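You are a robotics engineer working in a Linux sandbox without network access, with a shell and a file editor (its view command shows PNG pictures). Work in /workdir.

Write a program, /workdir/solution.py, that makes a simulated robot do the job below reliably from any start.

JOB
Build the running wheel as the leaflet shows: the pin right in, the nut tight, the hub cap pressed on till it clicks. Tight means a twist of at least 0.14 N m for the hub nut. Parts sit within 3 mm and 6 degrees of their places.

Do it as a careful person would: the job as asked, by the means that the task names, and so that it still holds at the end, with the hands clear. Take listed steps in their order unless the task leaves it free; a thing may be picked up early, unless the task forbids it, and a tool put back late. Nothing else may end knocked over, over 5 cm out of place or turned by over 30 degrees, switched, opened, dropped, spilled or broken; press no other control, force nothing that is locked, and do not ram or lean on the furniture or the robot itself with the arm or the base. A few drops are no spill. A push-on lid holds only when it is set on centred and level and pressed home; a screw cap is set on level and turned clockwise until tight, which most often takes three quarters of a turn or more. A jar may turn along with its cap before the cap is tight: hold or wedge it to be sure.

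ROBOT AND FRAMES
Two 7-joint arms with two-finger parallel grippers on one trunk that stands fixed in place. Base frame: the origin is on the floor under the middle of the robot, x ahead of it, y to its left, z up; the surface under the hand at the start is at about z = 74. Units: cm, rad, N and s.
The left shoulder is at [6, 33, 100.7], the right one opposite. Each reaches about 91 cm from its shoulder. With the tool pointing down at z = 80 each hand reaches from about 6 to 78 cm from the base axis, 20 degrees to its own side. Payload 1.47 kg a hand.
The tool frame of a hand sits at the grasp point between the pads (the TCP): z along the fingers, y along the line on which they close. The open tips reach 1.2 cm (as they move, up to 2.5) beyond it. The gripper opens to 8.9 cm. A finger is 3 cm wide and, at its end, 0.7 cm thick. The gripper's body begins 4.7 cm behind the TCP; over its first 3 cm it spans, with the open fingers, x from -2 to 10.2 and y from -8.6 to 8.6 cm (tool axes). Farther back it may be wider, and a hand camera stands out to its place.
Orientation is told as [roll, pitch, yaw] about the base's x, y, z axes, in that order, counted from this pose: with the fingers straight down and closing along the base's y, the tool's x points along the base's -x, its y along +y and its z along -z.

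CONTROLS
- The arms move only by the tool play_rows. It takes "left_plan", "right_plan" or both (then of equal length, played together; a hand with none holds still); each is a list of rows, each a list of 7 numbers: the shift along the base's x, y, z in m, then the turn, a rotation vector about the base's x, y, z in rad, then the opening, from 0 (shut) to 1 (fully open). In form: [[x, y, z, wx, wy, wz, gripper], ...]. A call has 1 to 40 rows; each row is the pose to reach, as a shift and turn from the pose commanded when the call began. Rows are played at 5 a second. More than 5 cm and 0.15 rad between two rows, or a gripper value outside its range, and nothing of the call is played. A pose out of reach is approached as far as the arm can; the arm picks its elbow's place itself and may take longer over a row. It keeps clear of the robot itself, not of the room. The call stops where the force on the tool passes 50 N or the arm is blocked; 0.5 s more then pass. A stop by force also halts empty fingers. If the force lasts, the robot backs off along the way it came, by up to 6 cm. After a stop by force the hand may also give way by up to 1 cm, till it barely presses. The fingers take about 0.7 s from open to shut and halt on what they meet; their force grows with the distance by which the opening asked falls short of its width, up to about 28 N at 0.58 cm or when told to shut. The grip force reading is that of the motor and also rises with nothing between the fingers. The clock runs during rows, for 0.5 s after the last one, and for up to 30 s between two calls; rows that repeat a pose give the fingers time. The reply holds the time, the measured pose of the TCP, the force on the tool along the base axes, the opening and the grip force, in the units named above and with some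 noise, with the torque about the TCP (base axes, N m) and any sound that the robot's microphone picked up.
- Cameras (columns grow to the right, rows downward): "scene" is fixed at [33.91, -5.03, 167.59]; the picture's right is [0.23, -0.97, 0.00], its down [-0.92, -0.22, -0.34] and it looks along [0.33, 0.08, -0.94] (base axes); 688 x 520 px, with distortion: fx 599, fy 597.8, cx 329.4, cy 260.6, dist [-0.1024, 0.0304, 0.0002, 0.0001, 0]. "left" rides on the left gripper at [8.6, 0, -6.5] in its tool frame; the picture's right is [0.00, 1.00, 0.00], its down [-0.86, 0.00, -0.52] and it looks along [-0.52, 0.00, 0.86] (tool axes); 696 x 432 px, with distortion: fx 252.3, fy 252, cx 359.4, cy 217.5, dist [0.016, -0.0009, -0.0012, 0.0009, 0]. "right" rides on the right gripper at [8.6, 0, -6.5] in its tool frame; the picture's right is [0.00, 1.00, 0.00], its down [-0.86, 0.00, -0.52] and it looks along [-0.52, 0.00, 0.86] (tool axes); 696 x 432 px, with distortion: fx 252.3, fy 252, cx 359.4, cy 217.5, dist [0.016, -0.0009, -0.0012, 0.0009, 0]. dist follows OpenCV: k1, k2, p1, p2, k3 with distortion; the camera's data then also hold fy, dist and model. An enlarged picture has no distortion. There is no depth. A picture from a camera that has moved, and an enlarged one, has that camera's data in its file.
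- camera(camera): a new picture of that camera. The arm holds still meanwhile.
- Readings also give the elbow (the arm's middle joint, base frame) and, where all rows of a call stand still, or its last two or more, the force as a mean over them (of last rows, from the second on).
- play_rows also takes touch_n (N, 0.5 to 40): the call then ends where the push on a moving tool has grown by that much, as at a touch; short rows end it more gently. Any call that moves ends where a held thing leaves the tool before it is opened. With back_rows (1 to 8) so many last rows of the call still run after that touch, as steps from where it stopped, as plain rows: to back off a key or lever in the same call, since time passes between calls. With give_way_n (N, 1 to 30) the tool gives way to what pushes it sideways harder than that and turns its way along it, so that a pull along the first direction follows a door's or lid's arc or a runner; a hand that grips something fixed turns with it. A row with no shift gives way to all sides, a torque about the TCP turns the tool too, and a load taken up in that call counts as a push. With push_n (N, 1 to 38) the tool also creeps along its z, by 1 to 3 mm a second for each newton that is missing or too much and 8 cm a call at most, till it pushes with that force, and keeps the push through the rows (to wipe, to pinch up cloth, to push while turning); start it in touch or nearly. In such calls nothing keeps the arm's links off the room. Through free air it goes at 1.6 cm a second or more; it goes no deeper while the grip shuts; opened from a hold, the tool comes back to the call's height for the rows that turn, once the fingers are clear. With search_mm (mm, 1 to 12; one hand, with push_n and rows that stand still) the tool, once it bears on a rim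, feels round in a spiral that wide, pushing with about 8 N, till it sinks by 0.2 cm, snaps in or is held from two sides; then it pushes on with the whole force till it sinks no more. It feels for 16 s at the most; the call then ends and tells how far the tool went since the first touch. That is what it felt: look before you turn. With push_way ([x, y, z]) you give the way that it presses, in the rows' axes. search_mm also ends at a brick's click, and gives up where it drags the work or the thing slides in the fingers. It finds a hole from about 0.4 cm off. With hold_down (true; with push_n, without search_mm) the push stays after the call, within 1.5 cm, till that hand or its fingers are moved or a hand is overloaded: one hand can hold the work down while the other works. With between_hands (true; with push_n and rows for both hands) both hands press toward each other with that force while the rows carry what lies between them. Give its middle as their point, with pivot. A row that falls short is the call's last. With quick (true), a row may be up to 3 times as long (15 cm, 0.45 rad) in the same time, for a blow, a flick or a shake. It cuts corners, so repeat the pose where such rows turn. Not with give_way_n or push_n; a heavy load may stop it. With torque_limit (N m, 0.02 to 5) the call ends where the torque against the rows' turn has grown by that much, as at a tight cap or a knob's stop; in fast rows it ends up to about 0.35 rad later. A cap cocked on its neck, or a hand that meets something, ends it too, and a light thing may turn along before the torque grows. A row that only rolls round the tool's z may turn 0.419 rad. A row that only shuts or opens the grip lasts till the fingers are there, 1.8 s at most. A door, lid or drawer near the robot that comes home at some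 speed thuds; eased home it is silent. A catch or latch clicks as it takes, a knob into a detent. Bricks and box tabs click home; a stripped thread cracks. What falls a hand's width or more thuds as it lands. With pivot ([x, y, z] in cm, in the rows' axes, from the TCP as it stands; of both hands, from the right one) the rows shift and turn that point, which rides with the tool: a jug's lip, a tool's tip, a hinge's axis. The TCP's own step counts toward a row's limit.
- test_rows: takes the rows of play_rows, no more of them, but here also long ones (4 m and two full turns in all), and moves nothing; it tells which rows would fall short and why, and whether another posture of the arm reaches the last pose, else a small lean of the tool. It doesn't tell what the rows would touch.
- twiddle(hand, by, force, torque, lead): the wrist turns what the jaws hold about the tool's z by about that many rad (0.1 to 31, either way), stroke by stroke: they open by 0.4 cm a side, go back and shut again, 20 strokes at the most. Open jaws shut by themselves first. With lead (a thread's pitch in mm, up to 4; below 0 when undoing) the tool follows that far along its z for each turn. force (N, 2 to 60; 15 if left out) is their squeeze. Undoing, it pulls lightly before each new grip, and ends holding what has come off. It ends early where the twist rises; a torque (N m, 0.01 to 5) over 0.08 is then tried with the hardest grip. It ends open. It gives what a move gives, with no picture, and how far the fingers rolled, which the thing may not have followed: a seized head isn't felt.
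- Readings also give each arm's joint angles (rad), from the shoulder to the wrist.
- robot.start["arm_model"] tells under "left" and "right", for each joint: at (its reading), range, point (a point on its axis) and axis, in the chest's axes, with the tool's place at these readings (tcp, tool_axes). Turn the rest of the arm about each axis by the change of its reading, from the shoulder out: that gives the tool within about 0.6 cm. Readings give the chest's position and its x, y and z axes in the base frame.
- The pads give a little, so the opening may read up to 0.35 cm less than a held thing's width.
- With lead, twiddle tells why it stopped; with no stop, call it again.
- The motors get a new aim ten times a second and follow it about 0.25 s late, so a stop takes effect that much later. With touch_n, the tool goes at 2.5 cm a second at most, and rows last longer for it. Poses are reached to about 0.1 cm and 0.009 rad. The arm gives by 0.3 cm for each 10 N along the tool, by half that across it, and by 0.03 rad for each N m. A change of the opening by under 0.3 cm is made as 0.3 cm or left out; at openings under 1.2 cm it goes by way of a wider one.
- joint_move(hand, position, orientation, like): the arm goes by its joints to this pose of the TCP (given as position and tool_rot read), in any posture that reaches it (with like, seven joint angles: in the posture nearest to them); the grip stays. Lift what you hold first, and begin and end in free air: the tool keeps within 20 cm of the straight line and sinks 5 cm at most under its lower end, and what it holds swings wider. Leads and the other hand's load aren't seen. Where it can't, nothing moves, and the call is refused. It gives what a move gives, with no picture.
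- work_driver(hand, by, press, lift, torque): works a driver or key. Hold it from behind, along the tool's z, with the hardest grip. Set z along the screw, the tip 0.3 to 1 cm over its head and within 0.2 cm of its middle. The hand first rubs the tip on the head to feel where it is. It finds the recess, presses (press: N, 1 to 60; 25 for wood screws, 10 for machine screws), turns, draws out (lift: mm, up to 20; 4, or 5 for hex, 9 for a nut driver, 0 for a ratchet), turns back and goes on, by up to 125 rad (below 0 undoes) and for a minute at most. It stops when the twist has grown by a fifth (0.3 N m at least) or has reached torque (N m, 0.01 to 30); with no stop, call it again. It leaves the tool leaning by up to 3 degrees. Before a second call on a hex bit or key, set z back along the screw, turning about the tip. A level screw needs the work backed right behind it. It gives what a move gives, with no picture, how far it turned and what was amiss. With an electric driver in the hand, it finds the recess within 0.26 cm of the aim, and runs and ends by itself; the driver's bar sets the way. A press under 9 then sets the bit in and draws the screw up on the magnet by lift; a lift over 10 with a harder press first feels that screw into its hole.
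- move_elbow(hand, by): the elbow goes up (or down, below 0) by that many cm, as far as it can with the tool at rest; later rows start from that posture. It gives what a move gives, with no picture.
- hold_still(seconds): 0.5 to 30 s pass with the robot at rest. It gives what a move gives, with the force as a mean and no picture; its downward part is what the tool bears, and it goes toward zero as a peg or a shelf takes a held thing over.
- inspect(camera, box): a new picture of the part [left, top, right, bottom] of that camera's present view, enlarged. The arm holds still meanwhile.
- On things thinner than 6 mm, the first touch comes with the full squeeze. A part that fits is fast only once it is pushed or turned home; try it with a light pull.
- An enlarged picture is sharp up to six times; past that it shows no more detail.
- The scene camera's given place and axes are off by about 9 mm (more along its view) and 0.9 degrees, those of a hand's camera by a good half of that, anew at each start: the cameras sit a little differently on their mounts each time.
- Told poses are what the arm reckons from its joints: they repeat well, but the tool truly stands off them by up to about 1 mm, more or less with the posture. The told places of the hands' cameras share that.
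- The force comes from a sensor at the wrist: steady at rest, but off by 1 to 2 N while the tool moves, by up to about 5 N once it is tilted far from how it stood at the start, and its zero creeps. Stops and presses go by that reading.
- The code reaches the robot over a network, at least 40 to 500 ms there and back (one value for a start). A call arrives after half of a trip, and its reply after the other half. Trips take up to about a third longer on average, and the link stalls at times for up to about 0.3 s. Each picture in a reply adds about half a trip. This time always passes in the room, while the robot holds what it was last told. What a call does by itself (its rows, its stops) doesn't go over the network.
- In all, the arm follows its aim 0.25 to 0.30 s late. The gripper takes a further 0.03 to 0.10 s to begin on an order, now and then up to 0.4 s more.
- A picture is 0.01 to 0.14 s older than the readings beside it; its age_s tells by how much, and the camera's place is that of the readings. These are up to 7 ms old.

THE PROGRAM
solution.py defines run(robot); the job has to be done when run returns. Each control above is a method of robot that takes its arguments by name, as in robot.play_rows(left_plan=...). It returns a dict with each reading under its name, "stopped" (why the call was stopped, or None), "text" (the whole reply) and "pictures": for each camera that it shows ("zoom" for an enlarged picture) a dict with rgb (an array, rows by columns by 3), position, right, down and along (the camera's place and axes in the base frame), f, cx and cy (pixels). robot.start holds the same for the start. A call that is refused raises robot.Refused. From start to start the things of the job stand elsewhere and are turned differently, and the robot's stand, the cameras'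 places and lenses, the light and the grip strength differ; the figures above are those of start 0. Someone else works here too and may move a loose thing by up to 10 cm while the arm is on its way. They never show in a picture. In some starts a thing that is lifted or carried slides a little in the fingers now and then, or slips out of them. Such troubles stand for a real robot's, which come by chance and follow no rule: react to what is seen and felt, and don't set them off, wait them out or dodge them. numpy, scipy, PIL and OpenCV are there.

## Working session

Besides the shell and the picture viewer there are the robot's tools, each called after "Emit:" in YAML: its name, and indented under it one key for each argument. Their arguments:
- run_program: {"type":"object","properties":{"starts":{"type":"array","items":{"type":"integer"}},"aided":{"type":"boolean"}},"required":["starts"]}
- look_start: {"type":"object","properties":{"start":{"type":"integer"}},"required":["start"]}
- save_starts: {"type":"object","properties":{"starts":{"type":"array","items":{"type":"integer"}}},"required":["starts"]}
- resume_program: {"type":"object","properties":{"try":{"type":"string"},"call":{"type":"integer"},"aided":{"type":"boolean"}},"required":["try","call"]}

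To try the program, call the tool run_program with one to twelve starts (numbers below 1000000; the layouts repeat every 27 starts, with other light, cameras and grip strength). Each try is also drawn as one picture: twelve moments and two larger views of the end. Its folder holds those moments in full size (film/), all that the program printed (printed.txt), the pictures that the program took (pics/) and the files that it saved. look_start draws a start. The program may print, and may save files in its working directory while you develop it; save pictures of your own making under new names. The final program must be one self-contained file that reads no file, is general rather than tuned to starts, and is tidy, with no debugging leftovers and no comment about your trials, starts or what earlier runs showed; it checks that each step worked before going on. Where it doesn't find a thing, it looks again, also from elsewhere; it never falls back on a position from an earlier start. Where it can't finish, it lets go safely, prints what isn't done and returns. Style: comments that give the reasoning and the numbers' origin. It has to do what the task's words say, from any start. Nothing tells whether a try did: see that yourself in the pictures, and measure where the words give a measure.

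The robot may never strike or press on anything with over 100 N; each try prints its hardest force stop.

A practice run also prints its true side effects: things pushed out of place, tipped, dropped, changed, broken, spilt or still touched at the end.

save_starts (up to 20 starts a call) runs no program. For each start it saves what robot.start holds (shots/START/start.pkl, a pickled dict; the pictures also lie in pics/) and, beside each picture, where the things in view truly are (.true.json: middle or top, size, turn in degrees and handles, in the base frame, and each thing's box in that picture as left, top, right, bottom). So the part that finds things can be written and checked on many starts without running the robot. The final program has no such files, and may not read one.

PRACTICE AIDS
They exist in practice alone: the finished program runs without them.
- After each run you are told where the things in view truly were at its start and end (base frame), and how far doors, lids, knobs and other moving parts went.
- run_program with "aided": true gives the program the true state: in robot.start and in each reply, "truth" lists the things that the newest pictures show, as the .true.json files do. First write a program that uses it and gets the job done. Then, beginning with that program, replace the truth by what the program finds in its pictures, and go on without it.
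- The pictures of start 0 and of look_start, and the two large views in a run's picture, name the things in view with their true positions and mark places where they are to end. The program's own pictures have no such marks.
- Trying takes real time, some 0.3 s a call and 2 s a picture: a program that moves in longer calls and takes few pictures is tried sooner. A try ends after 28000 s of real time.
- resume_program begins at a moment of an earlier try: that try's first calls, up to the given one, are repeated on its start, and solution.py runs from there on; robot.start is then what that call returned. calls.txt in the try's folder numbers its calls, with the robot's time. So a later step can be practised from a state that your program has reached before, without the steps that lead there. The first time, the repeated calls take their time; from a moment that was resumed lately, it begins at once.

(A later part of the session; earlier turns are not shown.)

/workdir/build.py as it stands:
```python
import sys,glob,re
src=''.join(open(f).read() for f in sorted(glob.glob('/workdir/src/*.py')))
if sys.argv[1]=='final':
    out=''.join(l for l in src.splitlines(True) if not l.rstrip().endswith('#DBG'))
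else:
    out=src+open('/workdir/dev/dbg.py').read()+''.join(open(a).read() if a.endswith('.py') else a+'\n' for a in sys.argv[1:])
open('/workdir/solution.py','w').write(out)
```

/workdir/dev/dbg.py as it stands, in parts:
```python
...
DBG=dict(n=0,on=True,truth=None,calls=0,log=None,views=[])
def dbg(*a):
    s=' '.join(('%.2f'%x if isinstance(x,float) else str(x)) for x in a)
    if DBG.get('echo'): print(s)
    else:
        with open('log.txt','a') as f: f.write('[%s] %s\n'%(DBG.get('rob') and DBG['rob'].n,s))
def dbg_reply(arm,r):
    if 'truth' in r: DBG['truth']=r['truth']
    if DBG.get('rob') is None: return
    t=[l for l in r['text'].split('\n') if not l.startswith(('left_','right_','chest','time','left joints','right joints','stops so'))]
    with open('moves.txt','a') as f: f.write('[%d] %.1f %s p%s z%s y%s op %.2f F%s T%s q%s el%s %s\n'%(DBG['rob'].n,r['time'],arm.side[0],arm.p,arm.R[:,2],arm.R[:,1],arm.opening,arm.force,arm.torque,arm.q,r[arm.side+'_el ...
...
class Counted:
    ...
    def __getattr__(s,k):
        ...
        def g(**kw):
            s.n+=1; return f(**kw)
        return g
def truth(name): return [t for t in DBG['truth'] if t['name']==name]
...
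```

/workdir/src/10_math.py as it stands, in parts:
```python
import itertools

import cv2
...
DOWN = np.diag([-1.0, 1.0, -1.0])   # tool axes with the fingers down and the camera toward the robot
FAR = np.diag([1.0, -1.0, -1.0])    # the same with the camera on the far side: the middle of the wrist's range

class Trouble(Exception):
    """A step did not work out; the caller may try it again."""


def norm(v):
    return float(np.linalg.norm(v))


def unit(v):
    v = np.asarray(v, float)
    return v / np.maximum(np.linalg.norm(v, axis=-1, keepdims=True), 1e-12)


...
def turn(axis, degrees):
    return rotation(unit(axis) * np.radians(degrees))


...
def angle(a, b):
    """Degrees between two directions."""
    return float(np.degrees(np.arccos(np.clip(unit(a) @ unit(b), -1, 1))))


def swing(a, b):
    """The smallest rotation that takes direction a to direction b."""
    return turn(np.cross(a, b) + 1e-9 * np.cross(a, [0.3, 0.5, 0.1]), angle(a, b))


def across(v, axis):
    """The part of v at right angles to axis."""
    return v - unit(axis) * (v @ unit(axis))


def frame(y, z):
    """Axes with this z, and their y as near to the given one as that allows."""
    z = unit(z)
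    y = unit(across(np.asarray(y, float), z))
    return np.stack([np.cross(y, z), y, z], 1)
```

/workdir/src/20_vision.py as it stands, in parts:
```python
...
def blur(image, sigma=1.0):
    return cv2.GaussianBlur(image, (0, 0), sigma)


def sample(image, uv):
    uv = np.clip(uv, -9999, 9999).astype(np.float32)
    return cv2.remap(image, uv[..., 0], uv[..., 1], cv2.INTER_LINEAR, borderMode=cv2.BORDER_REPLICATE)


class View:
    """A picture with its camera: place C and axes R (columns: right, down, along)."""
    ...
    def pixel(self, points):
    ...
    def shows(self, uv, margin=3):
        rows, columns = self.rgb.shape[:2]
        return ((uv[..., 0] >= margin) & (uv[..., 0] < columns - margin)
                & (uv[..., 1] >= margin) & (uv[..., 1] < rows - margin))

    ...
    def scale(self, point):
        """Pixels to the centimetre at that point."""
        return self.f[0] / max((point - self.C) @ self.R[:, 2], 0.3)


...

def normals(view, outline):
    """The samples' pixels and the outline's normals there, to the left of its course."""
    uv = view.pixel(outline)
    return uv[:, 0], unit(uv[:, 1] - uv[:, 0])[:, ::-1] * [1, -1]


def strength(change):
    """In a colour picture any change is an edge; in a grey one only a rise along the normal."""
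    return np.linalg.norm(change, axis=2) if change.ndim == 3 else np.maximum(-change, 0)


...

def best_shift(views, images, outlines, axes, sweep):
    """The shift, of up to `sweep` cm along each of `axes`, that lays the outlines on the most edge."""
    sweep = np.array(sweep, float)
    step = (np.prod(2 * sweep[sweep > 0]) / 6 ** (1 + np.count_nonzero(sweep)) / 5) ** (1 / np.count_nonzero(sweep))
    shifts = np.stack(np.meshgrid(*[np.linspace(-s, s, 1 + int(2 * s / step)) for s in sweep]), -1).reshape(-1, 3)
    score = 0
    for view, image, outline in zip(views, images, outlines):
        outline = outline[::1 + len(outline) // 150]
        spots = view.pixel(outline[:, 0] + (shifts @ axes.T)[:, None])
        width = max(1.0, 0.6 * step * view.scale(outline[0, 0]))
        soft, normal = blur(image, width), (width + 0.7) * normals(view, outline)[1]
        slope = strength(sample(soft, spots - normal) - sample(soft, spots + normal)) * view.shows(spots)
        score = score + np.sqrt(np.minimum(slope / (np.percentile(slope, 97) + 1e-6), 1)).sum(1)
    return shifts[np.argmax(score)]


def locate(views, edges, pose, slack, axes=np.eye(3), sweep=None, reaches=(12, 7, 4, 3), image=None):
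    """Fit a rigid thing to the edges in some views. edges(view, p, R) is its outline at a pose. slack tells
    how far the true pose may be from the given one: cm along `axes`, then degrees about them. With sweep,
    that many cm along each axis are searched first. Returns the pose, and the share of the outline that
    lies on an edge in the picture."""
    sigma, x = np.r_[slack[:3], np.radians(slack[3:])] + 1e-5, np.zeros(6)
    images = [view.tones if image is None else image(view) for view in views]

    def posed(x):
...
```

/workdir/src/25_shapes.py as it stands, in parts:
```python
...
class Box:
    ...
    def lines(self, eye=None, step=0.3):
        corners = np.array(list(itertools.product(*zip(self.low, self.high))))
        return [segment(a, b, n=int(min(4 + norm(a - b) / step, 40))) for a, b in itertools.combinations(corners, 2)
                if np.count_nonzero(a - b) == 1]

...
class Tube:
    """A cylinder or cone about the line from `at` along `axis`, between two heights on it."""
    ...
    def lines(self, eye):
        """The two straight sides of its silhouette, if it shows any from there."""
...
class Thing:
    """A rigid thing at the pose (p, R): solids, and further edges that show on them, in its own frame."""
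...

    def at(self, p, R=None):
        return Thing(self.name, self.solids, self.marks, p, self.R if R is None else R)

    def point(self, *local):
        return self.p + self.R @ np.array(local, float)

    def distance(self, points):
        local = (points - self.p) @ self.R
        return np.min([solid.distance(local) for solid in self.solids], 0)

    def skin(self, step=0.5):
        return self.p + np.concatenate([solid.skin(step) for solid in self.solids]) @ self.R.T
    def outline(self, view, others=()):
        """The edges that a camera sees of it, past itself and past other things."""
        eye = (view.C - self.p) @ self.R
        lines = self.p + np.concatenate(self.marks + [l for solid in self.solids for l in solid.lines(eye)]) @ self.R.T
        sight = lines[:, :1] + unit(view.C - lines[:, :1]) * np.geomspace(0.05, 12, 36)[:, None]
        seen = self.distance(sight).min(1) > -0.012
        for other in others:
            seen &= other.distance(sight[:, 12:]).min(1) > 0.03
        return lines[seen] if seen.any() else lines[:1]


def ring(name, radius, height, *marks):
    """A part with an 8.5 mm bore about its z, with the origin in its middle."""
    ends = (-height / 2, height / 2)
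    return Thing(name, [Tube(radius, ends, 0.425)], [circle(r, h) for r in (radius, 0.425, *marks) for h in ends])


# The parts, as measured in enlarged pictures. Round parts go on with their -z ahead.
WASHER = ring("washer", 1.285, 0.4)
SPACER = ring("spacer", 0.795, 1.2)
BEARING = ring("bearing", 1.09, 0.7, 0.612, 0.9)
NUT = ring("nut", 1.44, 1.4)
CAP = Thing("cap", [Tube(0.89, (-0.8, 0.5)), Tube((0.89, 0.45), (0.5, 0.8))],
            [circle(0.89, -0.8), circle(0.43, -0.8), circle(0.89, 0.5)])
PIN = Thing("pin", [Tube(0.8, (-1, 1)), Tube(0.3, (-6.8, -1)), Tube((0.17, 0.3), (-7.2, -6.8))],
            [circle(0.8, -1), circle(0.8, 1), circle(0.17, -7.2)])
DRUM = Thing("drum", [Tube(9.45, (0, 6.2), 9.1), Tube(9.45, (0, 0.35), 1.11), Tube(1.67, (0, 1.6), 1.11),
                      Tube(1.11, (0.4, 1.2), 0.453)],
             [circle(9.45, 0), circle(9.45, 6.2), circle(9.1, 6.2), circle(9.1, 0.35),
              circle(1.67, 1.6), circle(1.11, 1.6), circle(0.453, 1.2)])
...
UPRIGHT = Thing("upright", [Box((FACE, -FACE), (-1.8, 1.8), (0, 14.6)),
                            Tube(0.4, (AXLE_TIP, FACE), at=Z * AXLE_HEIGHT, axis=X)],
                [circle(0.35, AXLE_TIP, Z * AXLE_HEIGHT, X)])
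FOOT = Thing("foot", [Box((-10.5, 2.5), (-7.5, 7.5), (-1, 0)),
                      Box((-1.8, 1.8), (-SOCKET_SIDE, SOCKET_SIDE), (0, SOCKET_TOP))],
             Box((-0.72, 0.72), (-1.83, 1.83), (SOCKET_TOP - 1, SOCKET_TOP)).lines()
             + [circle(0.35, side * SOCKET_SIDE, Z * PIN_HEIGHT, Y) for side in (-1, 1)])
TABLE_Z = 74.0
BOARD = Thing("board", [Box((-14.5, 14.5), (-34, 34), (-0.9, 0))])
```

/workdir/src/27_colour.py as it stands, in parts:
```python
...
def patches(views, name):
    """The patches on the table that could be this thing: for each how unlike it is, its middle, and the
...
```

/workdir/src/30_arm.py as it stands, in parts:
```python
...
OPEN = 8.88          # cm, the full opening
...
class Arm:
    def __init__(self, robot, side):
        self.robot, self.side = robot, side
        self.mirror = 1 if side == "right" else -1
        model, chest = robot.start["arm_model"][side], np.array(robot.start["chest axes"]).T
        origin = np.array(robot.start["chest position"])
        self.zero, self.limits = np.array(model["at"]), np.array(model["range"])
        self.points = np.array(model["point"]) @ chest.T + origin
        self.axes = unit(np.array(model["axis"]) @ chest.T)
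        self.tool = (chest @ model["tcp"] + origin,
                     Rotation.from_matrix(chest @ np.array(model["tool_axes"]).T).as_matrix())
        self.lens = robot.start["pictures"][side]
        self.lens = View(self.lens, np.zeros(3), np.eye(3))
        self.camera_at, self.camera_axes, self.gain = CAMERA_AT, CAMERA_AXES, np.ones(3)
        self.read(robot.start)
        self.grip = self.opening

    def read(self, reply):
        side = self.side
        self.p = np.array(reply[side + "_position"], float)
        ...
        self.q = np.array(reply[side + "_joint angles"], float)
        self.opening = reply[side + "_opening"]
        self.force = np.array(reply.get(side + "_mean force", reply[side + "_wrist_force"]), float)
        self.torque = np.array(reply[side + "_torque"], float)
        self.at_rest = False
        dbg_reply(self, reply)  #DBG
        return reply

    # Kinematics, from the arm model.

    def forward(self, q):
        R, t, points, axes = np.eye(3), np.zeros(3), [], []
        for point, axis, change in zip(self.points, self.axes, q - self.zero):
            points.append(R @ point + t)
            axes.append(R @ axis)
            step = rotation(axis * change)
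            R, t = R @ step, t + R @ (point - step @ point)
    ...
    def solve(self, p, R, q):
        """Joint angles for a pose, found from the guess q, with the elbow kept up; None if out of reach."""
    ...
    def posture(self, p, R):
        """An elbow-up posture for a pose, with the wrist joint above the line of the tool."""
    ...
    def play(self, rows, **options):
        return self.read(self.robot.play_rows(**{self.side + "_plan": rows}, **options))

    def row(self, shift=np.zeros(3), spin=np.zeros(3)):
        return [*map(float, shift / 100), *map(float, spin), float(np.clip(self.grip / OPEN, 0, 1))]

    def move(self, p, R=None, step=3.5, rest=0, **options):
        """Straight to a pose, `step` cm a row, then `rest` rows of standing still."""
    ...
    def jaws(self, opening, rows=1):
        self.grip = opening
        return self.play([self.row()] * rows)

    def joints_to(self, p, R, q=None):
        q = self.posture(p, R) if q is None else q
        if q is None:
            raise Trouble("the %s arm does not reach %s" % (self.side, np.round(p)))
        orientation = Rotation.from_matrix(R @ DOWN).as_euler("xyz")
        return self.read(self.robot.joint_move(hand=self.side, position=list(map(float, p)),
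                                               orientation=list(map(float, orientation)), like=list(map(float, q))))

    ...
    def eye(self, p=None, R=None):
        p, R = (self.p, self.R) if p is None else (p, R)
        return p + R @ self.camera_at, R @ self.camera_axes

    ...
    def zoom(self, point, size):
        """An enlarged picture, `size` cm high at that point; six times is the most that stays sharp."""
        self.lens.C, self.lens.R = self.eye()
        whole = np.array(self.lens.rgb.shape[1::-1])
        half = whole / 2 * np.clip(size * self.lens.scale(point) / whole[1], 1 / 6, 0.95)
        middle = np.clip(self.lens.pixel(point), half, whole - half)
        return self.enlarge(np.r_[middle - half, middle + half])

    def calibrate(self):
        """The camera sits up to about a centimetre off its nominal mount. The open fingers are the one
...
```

View /workdir/v/a.png

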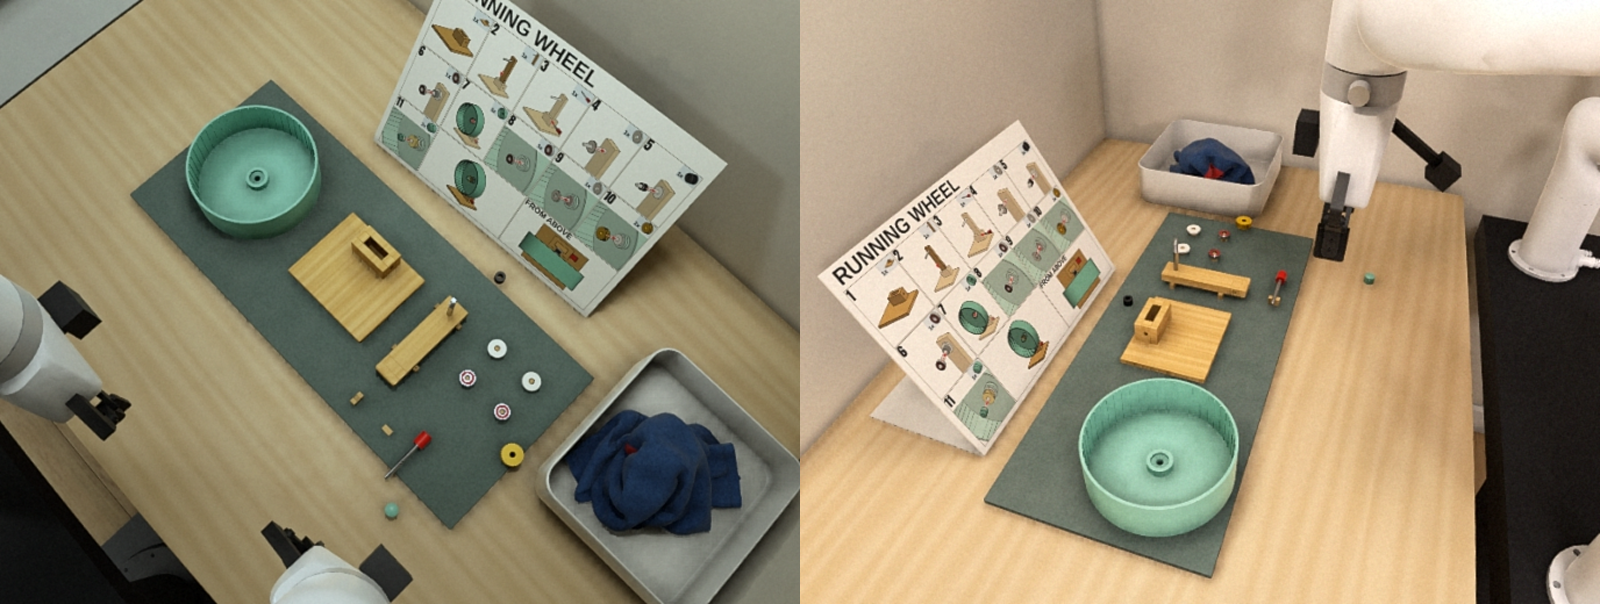

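```bash
cd /workdir; python3 - <<'E'
s=open('src/20_vision.py').read()
a=s.index('def normals'); b=s.index('def strength')
s=s[:a]+'''def normals(view, outline):
    """The samples' pixels and the outline's normals there, to the left of its course."""
    uv = view.pixel(outline)
    return uv[..., 0, :], unit(uv[..., 1, :] - uv[..., 0, :])[..., ::-1] * [1, -1]


'''+s[b:]
a=s.index('def best_shift'); b=s.index('def locate')
s=s[:a]+'''def support(view, image, outlines, step):
    """How much edge there is under each of many trial outlines, which lie about `step` cm apart."""
    uv, normal = normals(view, outlines[:, ::1 + outlines.shape[1] // 120])
    width = max(1.0, 0.6 * step * view.scale(outlines[0, 0, 0]))
    soft, normal = blur(image, width), (width + 0.7) * normal
    slope = strength(sample(soft, uv - normal) - sample(soft, uv + normal)) * view.shows(uv)
    return np.sqrt(np.minimum(slope / (np.percentile(slope, 97) + 1e-6), 1)).mean(1)


def best_shift(views, images, outlines, axes, sweep):
    """The shift, of up to `sweep` cm along each of `axes`, that lays the outlines on the most edge."""
    sweep = np.array(sweep, float)
    free = sweep[sweep > 0]
    step = (np.prod(2 * free) / 7 ** (1 + len(free))) ** (1 / len(free))
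    shifts = np.stack(np.meshgrid(*[np.linspace(-s, s, 1 + int(2 * s / step + 0.9)) for s in sweep]), -1).reshape(-1, 3)
    return shifts[np.argmax(sum(support(view, image, outline + (shifts @ axes.T)[:, None, None], step)
                                for view, image, outline in zip(views, images, outlines)))]


'''+s[b:]
open('src/20_vision.py','w').write(s)

s=open('src/25_shapes.py').read()
s=s.replace('''    def at(self, p, R=None):
        return Thing(self.name, self.solids, self.marks, p, self.R if R is None else R)
''','''    def at(self, p, R=None):
        return Thing(self.name, self.solids, self.marks, p, self.R if R is None else R)

    def carried(self, p, R):
        """Where it is, if its pose is told in the frame (p, R)."""
        return self.at(p + R @ self.p, R @ self.R)

    def within(self, p, R):
        """Its pose, told in the frame (p, R)."""
        return self.at((self.p - p) @ R, R.T @ self.R)
''')
s=s.replace('''        return lines[seen] if seen.any() else lines[:1]
''','''        return lines[seen] if seen.any() else lines[:1]

    def fit(self, views, slack, others=(), **options):
        """The thing moved onto its edges in these views, and the share of its outline that was found."""
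        pose, share = locate(views, lambda view, p, R: self.at(p, R).outline(view, others), (self.p, self.R),
                             slack, **options)
        return self.at(*pose), share
''')
s=s.replace('''TABLE_Z = 74.0
BOARD = Thing("board", [Box((-14.5, 14.5), (-34, 34), (-0.9, 0))])
''','''
# The workplace. What stands on and round the board is told from the middle of its top.
TABLE_Z, BOARD_TOP, PEG_SHOULDER = 74.0, 0.9, 0.8
TABLE = Thing("table", [Box((25, 130), (-80, 80), (0, TABLE_Z))])
BOARD = Thing("board", [Box((-14.5, 14.5), (-34, 34), (-BOARD_TOP, 0))])
FIXTURES = Thing("fixtures",
                 [Tube(0.7, (0, PEG_SHOULDER), at=(x, y, 0)) for x in (1.5, 7.5) for y in (-21.5, -28)]
                 + [Box((x - 0.5, x + 0.5), (-16.1, -10.9), (0, 1.3)) for x in (-2.55, 5.6)]      # upright's cradle
                 + [Box((-12.2, -10.2), (-11.9, -10.9), (0, 1.1)), Box((-11.7, -10.7), (-18.2, -16.8), (0, 0.4))])
KEEP_OUT = [Thing("basket and wall", [Box((-2.8, 23), (-62, -36), (-1, 7.5)), Box((0, 21), (-60, -39), (0, 11)),
                                      Box((-80, 80), (-80, -62), (-1, 90))]),
            Thing("leaflet", [Box((0, 40), (-26, 26), (-9, 0))], p=(18.6, 0, -BOARD_TOP), R=turn(Y, -55))]


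def fingertips(opening):
    """How far the tips stand beyond the TCP: they swing on 5 cm links, furthest out at an opening of 2.1 cm."""
    return np.sqrt(25 - (opening / 2 - 1.05) ** 2) - 2.47


@functools.lru_cache(None)
def hand_shape(millimetres):
    """The gripper in its tool frame at an opening, and points on its skin, closer together on the fingers."""
    half, tip = millimetres / 20, fingertips(millimetres / 10)
    fingers = [Box((-wide, wide), (side * half, side * (half + thick)), (tip - back, tip - front))
               for side in (-1, 1) for wide, thick, back, front in ((1.5, 0.75, 0.8, 0), (1.6, 1.3, 4.3, 0.8))]
    span = 5 + 0.8 * half
    body = [Box((-1.6, 1.6), (side * half, side * (half + 3.4)), (tip - 7, tip - 4.3)) for side in (-1, 1)]
    body += [Box((-2.2, 3.75), (-span, span), (-7.7, -4.7)), Box((-3.75, 3.75), (-5.2, 5.2), (-14, -7.7)),
             Box((-6.1, 0), (-3.5, 3.5), (-12.3, -8)), Box((7.3, 10.8), (-2.6, 2.6), (-10.2, -6)),     # box, camera
             Tube(4.8, (-28, -14))]
    return Thing("hand", fingers + body), np.concatenate([Thing("", fingers).skin(0.4), Thing("", body).skin(1.4)])
''')
open('src/25_shapes.py','w').write(s)
s=open('src/10_math.py').read()
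s=s.replace("import itertools\n","import functools\nimport itertools\n",1)
s=s.replace('''

class Trouble''','''LEVEL = np.array([[0, 0, 1.0], [0, -1, 0], [1, 0, 0]])     # fingers pointing ahead, camera on top


class Trouble''')
open('src/10_math.py','w').write(s)

s=open('src/30_arm.py').read()
s=s.replace('''        self.grip = self.opening

''','''        self.grip = self.opening
        self.load = None        # what the fingers hold, in the tool frame

''',1)
s=s.replace('''    # Kinematics, from''','''    def hand(self):
        return hand_shape(round(10 * self.opening))[0].at(self.p, self.R)

    def fingers(self):
        return Thing("fingers", self.hand().solids[:4], p=self.p, R=self.R)

    def held(self):
        return self.load.carried(self.p, self.R)

    def skin(self, opening=None):
        """Points on the hand and on what it holds, in the tool frame."""
        points = hand_shape(round(10 * (self.opening if opening is None else opening)))[1]
        return points if self.load is None else np.concatenate([points, self.load.skin(0.8)])

    # Kinematics, from''')
s=s.replace('''    def joints_to(self, p, R, q=None):
        q = self.posture(p, R) if q is None else q
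        if q is None:
            raise Trouble("the %s arm does not reach %s" % (self.side, np.round(p)))
''','''    def shift(self, way, step=3.5, rest=0, **options):
        """Move by this much from the pose last asked for, so that no play is taken up sideways."""
        n = int(np.ceil(norm(way) / step))
        return self.play([self.row(way * min(k + 1, n) / n) for k in range(n + rest)], **options)

    def joints_to(self, p, R, q):
''')
open('src/30_arm.py','w').write(s)
E
cat > src/35_bench.py <<'E'


# ---------------------------------------------------------------- the bench: what lies where, and moving among it

def clearance(points, obstacles):
    return min(obstacle.distance(points).min() for obstacle in obstacles)


class Bench:
    """The two arms, and what they have seen of the table."""

    def __init__(self, robot):
        self.robot = robot
        self.right, self.left = Arm(robot, "right"), Arm(robot, "left")
        self.board = None
        self.fixed = [TABLE]
        self.things = []        # what lies loose, each where it was last seen

    def obstacles(self, arm, *but):
        other = self.left if arm is self.right else self.right
        return [thing for thing in self.fixed + self.things if thing not in but] + [other.hand()]

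    def lying(self, name):
        return [thing for thing in self.things if thing.name == name]

    def update(self, old, new=None):
        self.things = [thing for thing in self.things if thing is not old] + [new] * (new is not None)
        return new

    def rest_pose(self, arm):
        """High over the near part of the table, out of the other arm's way."""
        return np.array([42.0, -20, 103] if arm is self.right else [40.0, 42, 103]), FAR

    def go(self, arm, p, R):
        """Through free air to a pose, by the joints. The way is checked for hand and load, and if it is
        tight it is bent upward, or led by way of the arm's rest pose."""
        p, obstacles, skin = np.array(p, float), self.obstacles(arm), arm.skin()

        def room(q):
            place, axes = arm.forward(q)[:2]
            return clearance(place + skin @ axes.T, obstacles)

        goal = (p, R, arm.posture(p, R))
        if goal[2] is None:
            raise Trouble("the %s arm does not reach %s" % (arm.side, np.round(p)))
        margin = min(2.0, room(arm.q) - 0.1, room(goal[2]) - 0.1)
        up, over, rest = [(*pose, arm.posture(*pose)) for pose in (
            (arm.p + 8 * Z - 4 * X, arm.R), (p + 8 * Z - 4 * X, R), self.rest_pose(arm))]
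        for stops in [], [up], [over], [up, over], [rest], [up, rest], [rest, over], [up, rest, over]:
            joints = [arm.q] + [stop[2] for stop in stops + [goal]]
            if any(q is None for q in joints) or not all(
                    room(q) > margin for a, b in zip(joints, joints[1:])
                    for q in np.linspace(a, b, 3 + int(14 * np.abs(b - a).max()))[1:]):
                continue
            dbg('go', arm.side, p, len(stops), margin)  #DBG
            try:
                for stop in stops + [goal]:
                    reply = arm.joints_to(*stop)
                    if reply["stopped"]:
                        raise Trouble("the %s arm was stopped on its way: %s" % (arm.side, reply["stopped"]))
                return
            except self.robot.Refused:
                dbg('refused', sys.exc_info()[1])  #DBG
                continue
        raise Trouble("no free way for the %s arm to %s" % (arm.side, np.round(p)))

    def park(self, arm):
        if norm(arm.p - self.rest_pose(arm)[0]) > 1:
            self.go(arm, *self.rest_pose(arm))

    def look(self, arm, point, size, distance, lean=30, unlike=None, but=None):
        """A picture, `size` cm high, of a point on the table, from a place that is free and has a clear view.
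        The tool leans by about `lean`, or else so as to see the point some 30 degrees from the view `unlike`."""
        reach = point - arm.points[0]
        heading = turn(Z, np.degrees(np.arctan2(reach[1], reach[0])))
        obstacles, options = self.obstacles(arm), []
        for forward, sideways in itertools.product((0, 10, 20, 30, 40, 50), (0, -15, 15, -30, 30)):
            R = heading @ turn(Y, -forward) @ turn(X, sideways) @ FAR
            way = R @ turn(Y, -20) @ Z          # 20 degrees off the tool's z, the fingers are out of the picture
            cost = abs(forward - lean) if unlike is None else abs(angle(way, point - unlike.C) - 32)
            options.append((cost + 0.4 * abs(sideways) + 0.3 * angle(way, -Z), way, R))
        for _, way, R in sorted(options, key=lambda option: option[0]):
            p, sight = point - distance * way - R @ arm.camera_at, point - np.arange(2, distance, 0.5)[:, None] * way
            if (clearance(p + arm.skin() @ R.T, obstacles) > 2.5 and clearance(sight, self.obstacles(arm, but)) > 0.7
                    and arm.posture(p, R) is not None):
                try:
                    self.go(arm, p, R)
                except Trouble:
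                    continue
                return arm.zoom(point, size)
        raise Trouble("the %s arm finds no place from which to see %s" % (arm.side, np.round(point)))

    # Finding things.

    def overview(self, arm, lean=20):
        """The near and the far half of the table on this arm's side, each 32 by 51 cm."""
        y = -16 if arm is self.right else 26
        return [self.look(arm, np.array([x, y, TABLE_Z + 4]), 30, 33, lean) for x in (47, 72)]

    def scene_views(self):
        """The fixed camera's picture in enlarged quarters; it places things to a centimetre or two."""
        views, (rows, columns) = [], self.robot.start["pictures"]["scene"]["rgb"].shape[:2]
        for left, top in itertools.product((0, 0.45), repeat=2):
            box = np.array([left, top, left + 0.55, top + 0.55]) * [columns, rows, columns, rows]
            picture = self.robot.inspect(camera="scene", box=[int(b) for b in box])["pictures"]["zoom"]
            views.append(View(picture, np.array(picture["position"]),
                              np.stack([picture["right"], picture["down"], picture["along"]], 1)))
        return views

    def sightings(self, views, shape, but=None):
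        """Rough places of a part in these views, likeliest first, leaving out what is known to be something else."""
        big = PATCH[shape.name][0] > 20
        seen = [patch for group in ([views] if big else [[view] for view in views]) for patch in patches(group, shape.name)]
        known = [thing for thing in self.fixed[3:] + self.things if thing is not but]
        found = []
        for _, p, way in sorted(seen, key=lambda patch: patch[0]):
            column = p + np.arange(-1, 4, 0.3)[:, None] * Z
            if big or clearance(column, known + found + [TABLE.at(-50 * Z)]) > 0.1:
                found.append(rough_pose(shape, p, way))
        return found

    def survey(self):
        """Calibrate both cameras, find the board, and note roughly where each part lies."""
        for arm, y in (self.right, -10), (self.left, 25):
            # The arms begin with their elbows out, close to the wall; this posture has them upright.
            for x in 45, 40, 50:
                p = np.array([x, y, 100.0])
                arm.joints_to(p, DOWN, arm.posture(p, DOWN))
                if arm.opening < OPEN - 0.1:
                    arm.jaws(OPEN)
                if arm.calibrate():
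                    break
            else:
                raise Trouble("the %s camera does not show its own fingers clearly" % arm.side)
        for lean in 20, 35, 10:
            views = []
            for arm in self.left, self.right:
                views += self.overview(arm, lean)
                self.park(self.left)
            for _, p, way in patches(views, "board"):
                guess = BOARD.at(p, frame(way * np.sign(way[1]), Z))
                board, share = guess.fit(views, [1, 1, 0, 0, 0, 2], reaches=(16, 9, 5, 3))
                dbg('board', board.p, board.R[:, 0], share)  #DBG
                if share > 0.3:
                    self.board = board
                    self.fixed += [board] + [thing.carried(board.p, board.R) for thing in [FIXTURES] + KEEP_OUT]
                    for shape in DRUM, FOOT, UPRIGHT, PIN, NUT, WASHER, WASHER, BEARING, BEARING, CAP, SPACER:
                        self.things += self.sightings(views, shape)[:1]
                    dbg_things(self.things)  #DBG
                    return
        raise Trouble("the work board was not found")

    def examine(self, arm, guess):
        """Look closely at a thing from two sides and fit its pose. None if it is not there."""
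        middle, size, distance = close_up(guess)
        views = [self.look(arm, middle, size, distance, but=guess)]
        if size < 20:
            near = [p for _, p, _ in patches(views, guess.name) if norm((p - middle)[:2]) < 4]
            if not near and guess.name != "spacer":
                return None
            middle = min(near + [middle] * (not near), key=lambda p: norm(p - middle))
        views.append(self.look(arm, middle, size, distance, unlike=views[0], but=guess))
        others = [thing for thing in self.things if thing is not guess and norm(thing.p - guess.p) < 16]
        thing, share = fit_loose(guess, middle, views, others)
        dbg_found('examine', thing, share)  #DBG
        return self.settled(thing) if share > SURE[thing.name] else None

    def settled(self, thing):
        """A thing that stands or lies level rests on one of a few surfaces, whose heights are known better
        than two pictures tell them."""
        tilt = angle(thing.R[:, 2], Z)
        if thing.name == "pin" or min(tilt % 90, -tilt % 90) > 7:
            return thing
        upright = round(tilt / 90) != 1
        thing = thing.at(thing.p, swing(thing.R[:, 2], Z * np.sign(90 - tilt) if upright
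                                        else across(thing.R[:, 2], Z)) @ thing.R)
        gaps = TABLE_Z + np.array([0, BOARD_TOP, BOARD_TOP + PEG_SHOULDER, BOARD_TOP + 1]) - thing.skin(0.3)[:, 2].min()
        gaps = gaps[[0, 1, 2 if FIXTURES.carried(self.board.p, self.board.R).distance(thing.p) < 0.8 > abs(tilt - 90) - 80 else 3]]
        gap = min(gaps, key=abs)
        return thing.at(thing.p + Z * gap * (abs(gap) < 0.4))

    def find(self, arm, shape):
        """A part's exact pose. If it is no longer where it was, the search widens."""
        def searches():
            for guess in self.lying(shape.name)[:1]:
                yield [guess]
                yield self.sightings([self.look(arm, guess.p, 30, 33, 20)], shape)
            for lean in 20, 40:
                for looker in self.free_arms():
                    self.park(self.left if looker is self.right else self.right) if len(self.free_arms()) > 1 else None
                    yield self.sightings(self.overview(looker, lean), shape)
                yield self.sightings(self.scene_views(), shape)

        for guesses in searches():
            for guess in guesses[:3]:
                self.update(guess, guess)
                try:
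                    thing = self.examine(self.nearer(arm, guess.p), guess)
                except Trouble:
                    thing = None
                if self.update(guess, thing):
                    return thing
        raise Trouble("the %s was not found" % shape.name)
E
```

```text
(no output)
```

```bash
cd /workdir; python3 - <<'E'
s=open('src/35_bench.py').read()
s=s.replace('''        self.things = []        # what lies loose, each where it was last seen
''','''        self.things = []        # what lies loose, each where it was last seen
        self.holding = False    # whether the left hand steadies the upright
''')
s=s.replace('''    def look(self, arm, point''','''    def let_go(self):
        if self.holding:
            self.holding = False
            self.left.jaws(6, 2)
            self.left.move(self.left.p + 6 * Z)
            self.left.move(self.left.p + [-2, 6, 4])
            self.park(self.left)

    def use(self, arm):
        """Make way for an arm: the other one goes to rest, unless it is steadying the upright."""
        if arm is self.left:
            self.park(self.right)
            self.let_go()
        elif not self.holding:
            self.park(self.left)

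    def nearer(self, point):
        """The arm for a place: the right one, which does the fitting, as far out as it reaches with ease."""
        right, left = (norm((point - arm.points[0])[:2]) for arm in (self.right, self.left))
        return self.right if right < max(72, left) else self.left

    def look(self, arm, point''')
s=s.replace('''        reach = point - arm.points[0]
''','''        self.use(arm)
        reach = point - arm.points[0]
''')
s=s.replace('''            views = []
            for arm in self.left, self.right:
                views += self.overview(arm, lean)
                self.park(self.left)
''','''            views = self.overview(self.left, lean) + self.overview(self.right, lean)
''')
a=s.index('    def sightings'); b=s.index('    def survey')
s=s[:a]+'''    def sightings(self, views, shape):
        """Rough poses of a part in these views, likeliest first, leaving out what is known to be something else."""
        big = PATCH[shape.name][0] > 20
        seen = [patch for group in ([views] if big else [[view] for view in views]) for patch in patches(group, shape.name)]
        taken, found = self.fixed[3:] + self.things, []
        for _, p, way in sorted(seen, key=lambda patch: patch[0]):
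            if big or clearance(p + np.arange(0.3, 4, 0.3)[:, None] * Z, taken + found) > 0.15:
                found.append(rough_pose(shape, p, way))
        return found

'''+s[b:]
a=s.index('    def examine')
s=s[:a]+'''    def examine(self, arm, guess):
        """Look closely at a thing from two sides and fit its pose. None if it is not there."""
        middle, size, distance = close_up(guess)
        views, rays = [], []
        for _ in range(2):
            views.append(self.look(arm, middle, size, distance, unlike=views[0] if views else None, but=guess))
            near = [p for _, p, _ in patches(views[-1:], guess.name) if size < 20 and norm((p - middle)[:2]) < 3]
            if near:
                middle = min(near, key=lambda p: norm(p - middle))
                rays.append((views[-1].C, unit(middle - views[-1].C)))
        middle = crossing(rays) if len(rays) == 2 else middle
        others = [thing for thing in self.things if thing is not guess and norm(thing.p - guess.p) < 16]
        thing, share = fit_loose(guess, middle, views, others)
        dbg_found('examine', thing, share)  #DBG
        return self.settled(thing) if share > SURE else None

    def settled(self, thing):
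        """A thing that stands or lies level rests on one of a few surfaces, whose heights are known better
        than two pictures tell them."""
        axis = thing.R[:, 2]
        level = min(Z, -Z, across(axis, Z) + 1e-9 * X, key=lambda way: angle(axis, way))
        if thing.name == "pin" or angle(axis, level) > 7:
            return thing
        thing = thing.at(thing.p, swing(axis, level) @ thing.R)
        on_peg = self.fixed[2].distance(thing.p) < 0.6 and thing.name in ("washer", "bearing")
        surfaces = TABLE_Z + np.array([0, BOARD_TOP, BOARD_TOP + (PEG_SHOULDER if on_peg else 1)])
        gap = min(surfaces - thing.skin()[:, 2].min(), key=abs)
        return thing.at(thing.p + Z * gap * (abs(gap) < 0.4))

    def find(self, shape, arm=None):
        """A part's exact pose. If it is no longer where it was, the search widens."""
        def searches():
            for guess in self.lying(shape.name)[:1]:
                yield [guess]
                yield self.sightings([self.look(self.nearer(guess.p), guess.p, 30, 33, 20)], shape)
            for lean in 20, 40:
                yield self.sightings(self.overview(self.right, lean), shape)
                yield self.sightings(self.overview(self.left, lean), shape)
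                self.park(self.left)
                yield self.sightings(self.scene_views(), shape)

        for guesses in searches():
            for guess in guesses[:3]:
                self.update(guess, guess)
                try:
                    thing = self.examine(arm or self.nearer(guess.p), guess)
                except Trouble:
                    dbg('examine failed', sys.exc_info()[1])  #DBG
                    thing = None
                if self.update(guess, thing):
                    return thing
        raise Trouble("the %s was not found" % shape.name)
'''
open('src/35_bench.py','w').write(s)
s=open('src/10_math.py').read()
s+='''

def crossing(rays):
    """The point nearest to some lines, each given by a point and a direction."""
    aside = [np.eye(3) - np.outer(way, way) for _, way in rays]
    return np.linalg.solve(sum(aside), sum(A @ point for A, (point, _) in zip(aside, rays)))
'''
open('src/10_math.py','w').write(s)
E
cat > src/28_poses.py <<'E'


# ---------------------------------------------------------------- how a loose thing lies

SURE = 0.55     # the least share of its outline that a thing must show to count as seen


def rough_pose(shape, p, way):
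    """A thing's likely pose from the middle of its patch of colour and the direction of that patch's length."""
    if shape.name == "foot":
        R = frame(way * np.sign(way[1]), Z)
        return shape.at(p + R @ [4, 0, -0.6], R)
    if shape.name == "upright":
        way = way * np.sign(way[0])
        return shape.at(p - 7.3 * way - 0.4 * Z, frame(np.cross(Z, way), way))
    return shape.at(p - 3.3 * Z * (shape.name == "drum"), np.eye(3))


def close_up(thing):
    """Where to aim at a thing, how many cm the picture is to span, and from how far."""
    middle, size, distance = {"foot": ((-4, 0, 1), 22, 30), "upright": ((-2, 0, 7.5), 20, 28), "drum": ((0, 0, 3), 25, 32),
                              "pin": ((0, 0, 0), 16, 24)}.get(thing.name, ((0, 0, 0), 7, 22))
    return thing.point(*middle), size, distance


def trial_poses(guess, middle, views):
    """Groups of poses in which a thing may lie about this middle, the likelier group first."""
    if guess.name in ("foot", "upright"):
        yield [guess]
        yield [guess.at(guess.p - middle).carried(middle, turn(Z, 180))]
    elif guess.name == "drum":
        yield [guess]
    elif guess.name == "pin":
        # The red head is known; the shaft is tried all round it, level or sloping over an edge.
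        turns = np.array([turn(Z, yaw) @ turn(Y, 90 - slope) for yaw in range(0, 360, 3) for slope in range(-16, 21, 4)])
        lines = np.concatenate([line for solid in guess.solids for line in solid.lines(-30 * X)])
        outlines = middle + np.einsum("mij,nkj->mnki", turns, lines)
        score = sum(support(view, view.tones, outlines, 0.15) for view in views)
        for _ in range(3):
            best = turns[np.argmax(score)]
            score[turns[:, :, 2] @ best[:, 2] > 0.98] = 0
            yield [guess.at(middle, best)]
    else:
        both = guess.name == "cap"      # the only one whose two ends differ
        yield [guess.at(middle, turn(Y, tilt)) for tilt in (0, 180)[:1 + both]]
        yield [guess.at(middle, turn(Z, yaw) @ turn(Y, tilt)) for tilt, yaws in (
            (90, range(0, 180 + 180 * both, 30)), (25, range(0, 360, 60)), (155, range(0, 360 * both, 60))) for yaw in yaws]


def fit_loose(guess, middle, views, others):
    """The pose that explains the most edge, and the share of the outline that it explains."""
    sweep = {"foot": [2.5, 2.5, 0], "upright": [2, 2, 1], "drum": [2.5, 2.5, 1], "pin": None}.get(guess.name, [0.8] * 3)
    results = []
    for group in trial_poses(guess, middle, views):
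        for trial in group:
            thing, share = trial.fit(views, [1, 1, 1, 12, 12, 12], others, sweep=sweep)
            # Edges found count for a pose and edges missing against it: that tells a cap's two ends apart.
            results.append(((share - 0.5) * len(thing.outline(views[0])) ** 0.3, share, thing))
        _, share, thing = max(results, key=lambda result: result[0])
        if share > 0.8:
            break
    return thing, share
E
cat >> dev/dbg.py <<'E'
def true_pose_err(th):
    T=[t for t in (DBG['truth'] or []) if th.name in t['name'].split()[-1]]
    if not T: return ''
    c={'pin':(0,0,-3.1),'foot':(-4,0,1.2),'upright':(-3.2,0,7.3),'drum':(0,0,3.1)}.get(th.name,(0,0,0)); c=th.point(*c)
    t=min(T,key=lambda t:norm(c-t['centre'])); return 'err %s (true tilt %s yaw %s)'%(c-t['centre'],t.get('tilt'),t.get('yaw'))
def dbg_found(what,th,share):
    a=th.R[:,2]; dbg(what,th.name,th.p,'tilt %.1f yaw %.1f'%(angle(a,Z),np.degrees(np.arctan2(*((a if angle(a,Z)>10 else th.R[:,0])[1::-1])))),'share',share,true_pose_err(th))
def dbg_things(ts): dbg('survey',' '.join('%s(%.0f,%.0f)'%(t.name,*t.p[:2]) for t in ts))
E
python3 - <<'E'
s=open('/workdir/dev/dbg.py').read()
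s=s.replace("    if 'truth' in r: DBG['truth']=r['truth']\n","    if r.get('truth'): DBG['truth']=r['truth']\n")
s=s.replace("            s.n+=1; return f(**kw)\n","""            s.n+=1; r=f(**kw)
            if r.get('truth'): DBG['truth']=r['truth']
            return r
""")
open('/workdir/dev/dbg.py','w').write(s)
E
cat > dev/e5.py <<'E'
def run(robot):
    t0=time.time(); b=Bench(Counted(robot))
    try:
        b.survey()
        for s in FOOT,UPRIGHT,PIN,WASHER,SPACER,BEARING,DRUM,NUT,CAP:
            t=time.process_time(); b.find(s); dbg('   cpu',time.process_time()-t)
    except Exception: dbg(traceback.format_exc()); print('EXC')
    dbg('wall',time.time()-t0)
E
python3 build.py dev/e5.py; python3 -c "import solution"
```

```text
(no output)
```

Emit:
run_program:
  starts: [27,32,42,53]
  aided: true

```text
start 27: the program ran to its end; ended at 128 s after 91 calls; force stops 0; side effects: none; picture: runs/022_start27/film.png
truly, at the start (base frame, cm): wheel upright middle [63.7, -4.2, 79.8], turned -90.0 degrees; locking pin middle [47.1, -11.9, 74.6], turned -93.0 degrees; nylon washer middle [70.5, -12.2, 75.9], turned -90.0 degrees; nylon washer middle [70.5, -18.7, 75.9], turned -90.0 degrees; axle spacer middle [73.9, 11.4, 75.5], turned -72.0 degrees; ball bearing middle [64.5, -12.2, 76.0], turned -90.0 degrees; ball bearing middle [64.5, -18.7, 76.0], turned -90.0 degrees; wheel drum middle [64.1, 28.3, 78.0], turned -91.0 degrees; hub nut middle [57.0, -24.4, 75.6], turned -70.0 degrees; hub cap middle [48.8, -19.9, 75.7], turned 75.0 degrees; running wheel work board middle [63.0, 9.3, 75.1], turned -90.0 degrees; wheel foot middle [64.0, 9.3, 77.1], turned -90.0 degrees; blue t-shirt middle [73.2, -38.7, 77.5], its own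 corners (two of the hem, then the upper outer ends) [[65.5, -39.4, 74.5], [72.7, -38.5, 74.5], [78.3, -48.8, 74.5], [67.8, -31.2, 74.5]], the middle of its top edge [81.8, -41.1, 74.9], 20% lying open; laundry basket middle [73.0, -40.0, 78.0], turned -90.0 degrees
truly, at the end (base frame, cm): wheel upright middle [63.7, -4.2, 79.8], turned -90.0 degrees; locking pin middle [47.1, -11.9, 74.6], turned -93.0 degrees; nylon washer middle [70.5, -12.2, 75.9], turned -90.0 degrees; nylon washer middle [70.5, -18.7, 75.9], turned -90.0 degrees; axle spacer middle [73.9, 11.4, 75.5], turned -72.0 degrees; ball bearing middle [64.5, -12.2, 76.0], turned -90.0 degrees; ball bearing middle [64.5, -18.7, 76.0], turned -90.0 degrees; wheel drum middle [64.1, 28.3, 78.0], turned -91.0 degrees; hub nut middle [57.0, -24.4, 75.6], turned -70.0 degrees; hub cap middle [48.8, -19.9, 75.7], turned 75.0 degrees; blue t-shirt middle [73.2, -38.7, 77.5], its own corners (two of the hem, then the upper outer ends) [[65.5, -39.4, 74.5], [72.7, -38.5, 74.5], [78.3, -48.8, 74.5], [67.8, -31.2, 74.5]], the middle of its top edge [81.8, -41.1, 74.9], 20% lying open; laundry basket middle [73.0, -40.0, 78.0], turned -90.0 degrees; running wheel work board middle [63.0, 9.3, 75.1], turned -90.0 degrees; wheel foot middle [64.0, 9.3, 77.1], turned -90.0 degrees

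start 32: the program ran to its end; ended at 124 s after 89 calls; force stops 0; side effects: none; picture: runs/022_start32/film.png
truly, at the start (base frame, cm): wheel upright middle [63.7, -4.2, 79.8], turned -90.0 degrees; locking pin middle [46.0, -3.7, 74.6], turned -69.0 degrees; nylon washer middle [70.5, -12.2, 75.9], turned -90.0 degrees; nylon washer middle [70.5, -18.7, 75.9], turned -90.0 degrees; axle spacer middle [59.5, -9.4, 75.5], turned -85.0 degrees; ball bearing middle [64.5, -12.2, 76.0], turned -90.0 degrees; ball bearing middle [64.5, -18.7, 76.0], turned -90.0 degrees; wheel drum middle [59.3, 31.0, 78.0], turned 89.0 degrees; hub nut middle [60.3, -20.9, 75.6], turned -16.0 degrees; hub cap middle [45.2, -21.5, 74.8], turned -89.0 degrees; blue t-shirt middle [73.2, -38.7, 77.5], its own corners (two of the hem, then the upper outer ends) [[65.5, -39.4, 74.5], [72.7, -38.5, 74.5], [78.3, -48.8, 74.5], [67.8, -31.2, 74.5]], the middle of its top edge [81.8, -41.1, 74.9], 20% lying open; laundry basket middle [73.0, -40.0, 78.0], turned -90.0 degrees; running wheel work board middle [63.0, 9.3, 75.1], turned -90.0 degrees; wheel foot middle [64.0, 9.3, 77.1], turned -90.0 degrees
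truly, at the end (base frame, cm): wheel upright middle [63.7, -4.2, 79.8], turned -90.0 degrees; locking pin middle [46.0, -3.7, 74.6], turned -69.0 degrees; nylon washer middle [70.5, -12.2, 75.9], turned -90.0 degrees; nylon washer middle [70.5, -18.7, 75.9], turned -90.0 degrees; axle spacer middle [59.5, -9.4, 75.5], turned -85.0 degrees; ball bearing middle [64.5, -12.2, 76.0], turned -90.0 degrees; ball bearing middle [64.5, -18.7, 76.0], turned -90.0 degrees; wheel drum middle [59.3, 31.0, 78.0], turned 89.0 degrees; hub nut middle [60.3, -20.9, 75.6], turned -16.0 degrees; hub cap middle [45.2, -21.5, 74.8], turned -89.0 degrees; blue t-shirt middle [73.2, -38.7, 77.5], its own corners (two of the hem, then the upper outer ends) [[65.5, -39.4, 74.5], [72.7, -38.5, 74.5], [78.3, -48.8, 74.5], [67.8, -31.2, 74.5]], the middle of its top edge [81.8, -41.1, 74.9], 20% lying open; laundry basket middle [73.0, -40.0, 78.0], turned -90.0 degrees; running wheel work board middle [63.0, 9.3, 75.1], turned -90.0 degrees

start 42: the program ran to its end; ended at 197 s after 134 calls; force stops 0; side effects: none; picture: runs/022_start42/film.png
truly, at the start (base frame, cm): wheel upright middle [63.7, -4.2, 79.8], turned -90.0 degrees; locking pin middle [48.8, -7.1, 75.3], turned -141.0 degrees; nylon washer middle [70.5, -12.2, 75.9], turned -90.0 degrees; nylon washer middle [70.5, -18.7, 75.9], turned -90.0 degrees; axle spacer middle [79.3, 4.2, 74.8], turned 96.0 degrees; ball bearing middle [64.5, -12.2, 76.0], turned -90.0 degrees; ball bearing middle [64.5, -18.7, 76.0], turned -90.0 degrees; wheel drum middle [63.5, 28.4, 78.0], turned 93.0 degrees; hub nut middle [56.3, -14.5, 75.6], turned -115.0 degrees; hub cap middle [50.9, -25.9, 74.9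], turned 8.0 degrees; running wheel work board middle [63.0, 9.3, 75.1], turned -90.0 degrees; wheel foot middle [64.0, 9.3, 77.1], turned -90.0 degrees
truly, at the end (base frame, cm): wheel upright middle [63.7, -4.2, 79.8], turned -90.0 degrees; locking pin middle [48.8, -7.1, 75.3], turned -141.0 degrees; nylon washer middle [70.5, -12.2, 75.9], turned -90.0 degrees; nylon washer middle [70.5, -18.7, 75.9], turned -90.0 degrees; axle spacer middle [79.3, 4.2, 74.8], turned 96.0 degrees; ball bearing middle [64.5, -12.2, 76.0], turned -90.0 degrees; ball bearing middle [64.5, -18.7, 76.0], turned -90.0 degrees; wheel drum middle [63.5, 28.4, 78.0], turned 93.0 degrees; hub nut middle [56.3, -14.5, 75.6], turned -115.0 degrees; hub cap middle [50.9, -25.9, 74.9], turned 8.0 degrees; wheel foot middle [64.0, 9.3, 77.1], turned -90.0 degrees; running wheel work board middle [63.0, 9.3, 75.1], turned -90.0 degrees; blue t-shirt middle [73.2, -38.7, 77.5], its own corners (two of the hem, then the upper outer ends) [[65.5, -39.4, 74.5], [72.7, -38.5, 74.5], [78.3, -48.8, 74.5], [67.8, -31.2, 74.5]], the middle of its top edge [81.8, -41.1, 74.9], 20% lying open; laundry basket middle [73.0, -40.0, 78.0], turned -90.0 degrees; leaflet middle [91.8, 7.1, 87.3], turned -90.0 degrees
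EXC

start 53: the program ran to its end; ended at 183 s after 144 calls; force stops 0; side effects: none; picture: runs/022_start53/film.png
truly, at the start (base frame, cm): wheel upright middle [68.7, -4.2, 79.8], turned -90.0 degrees; locking pin middle [54.9, -11.6, 75.5], turned -107.0 degrees; nylon washer middle [75.5, -12.2, 75.9], turned -90.0 degrees; nylon washer middle [75.5, -18.7, 75.9], turned -90.0 degrees; axle spacer middle [81.6, -9.6, 75.5], turned -4.0 degrees; ball bearing middle [69.5, -12.2, 76.0], turned -90.0 degrees; ball bearing middle [69.5, -18.7, 76.0], turned -90.0 degrees; wheel drum middle [69.0, 30.8, 78.0], turned -90.0 degrees; hub nut middle [60.5, -25.8, 74.9], turned 15.0 degrees; hub cap middle [50.1, -21.6, 74.8], turned 122.0 degrees; running wheel work board middle [68.0, 9.3, 75.1], turned -90.0 degrees; wheel foot middle [69.0, 9.3, 77.1], turned -90.0 degrees; blue t-shirt middle [78.3, -38.7, 77.5], its own corners (two of the hem, then the upper outer ends) [[70.5, -39.4, 74.5], [77.7, -38.4, 74.5], [83.3, -48.8, 74.5], [72.9, -31.1, 74.5]], the middle of its top edge [86.8, -41.1, 74.9], 20% lying open; laundry basket middle [78.0, -40.0, 78.0], turned -90.0 degrees
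truly, at the end (base frame, cm): wheel upright middle [68.7, -4.2, 79.8], turned -90.0 degrees; locking pin middle [54.9, -11.6, 75.5], turned -107.0 degrees; nylon washer middle [75.5, -18.7, 75.9], turned -90.0 degrees; axle spacer middle [81.6, -9.6, 75.5], turned -4.0 degrees; ball bearing middle [69.5, -12.2, 76.0], turned -90.0 degrees; ball bearing middle [69.5, -18.7, 76.0], turned -90.0 degrees; wheel drum middle [69.0, 30.8, 78.0], turned -90.0 degrees; hub nut middle [60.5, -25.8, 74.9], turned 15.0 degrees; hub cap middle [50.1, -21.6, 74.8], turned 122.0 degrees; blue t-shirt middle [78.3, -38.7, 77.5], its own corners (two of the hem, then the upper outer ends) [[70.5, -39.4, 74.5], [77.7, -38.4, 74.5], [83.3, -48.8, 74.5], [72.9, -31.1, 74.5]], the middle of its top edge [86.8, -41.1, 74.9], 20% lying open; laundry basket middle [78.0, -40.0, 78.0], turned -90.0 degrees; running wheel work board middle [68.0, 9.3, 75.1], turned -90.0 degrees; wheel foot middle [69.0, 9.3, 77.1], turned -90.0 degrees
EXC
```

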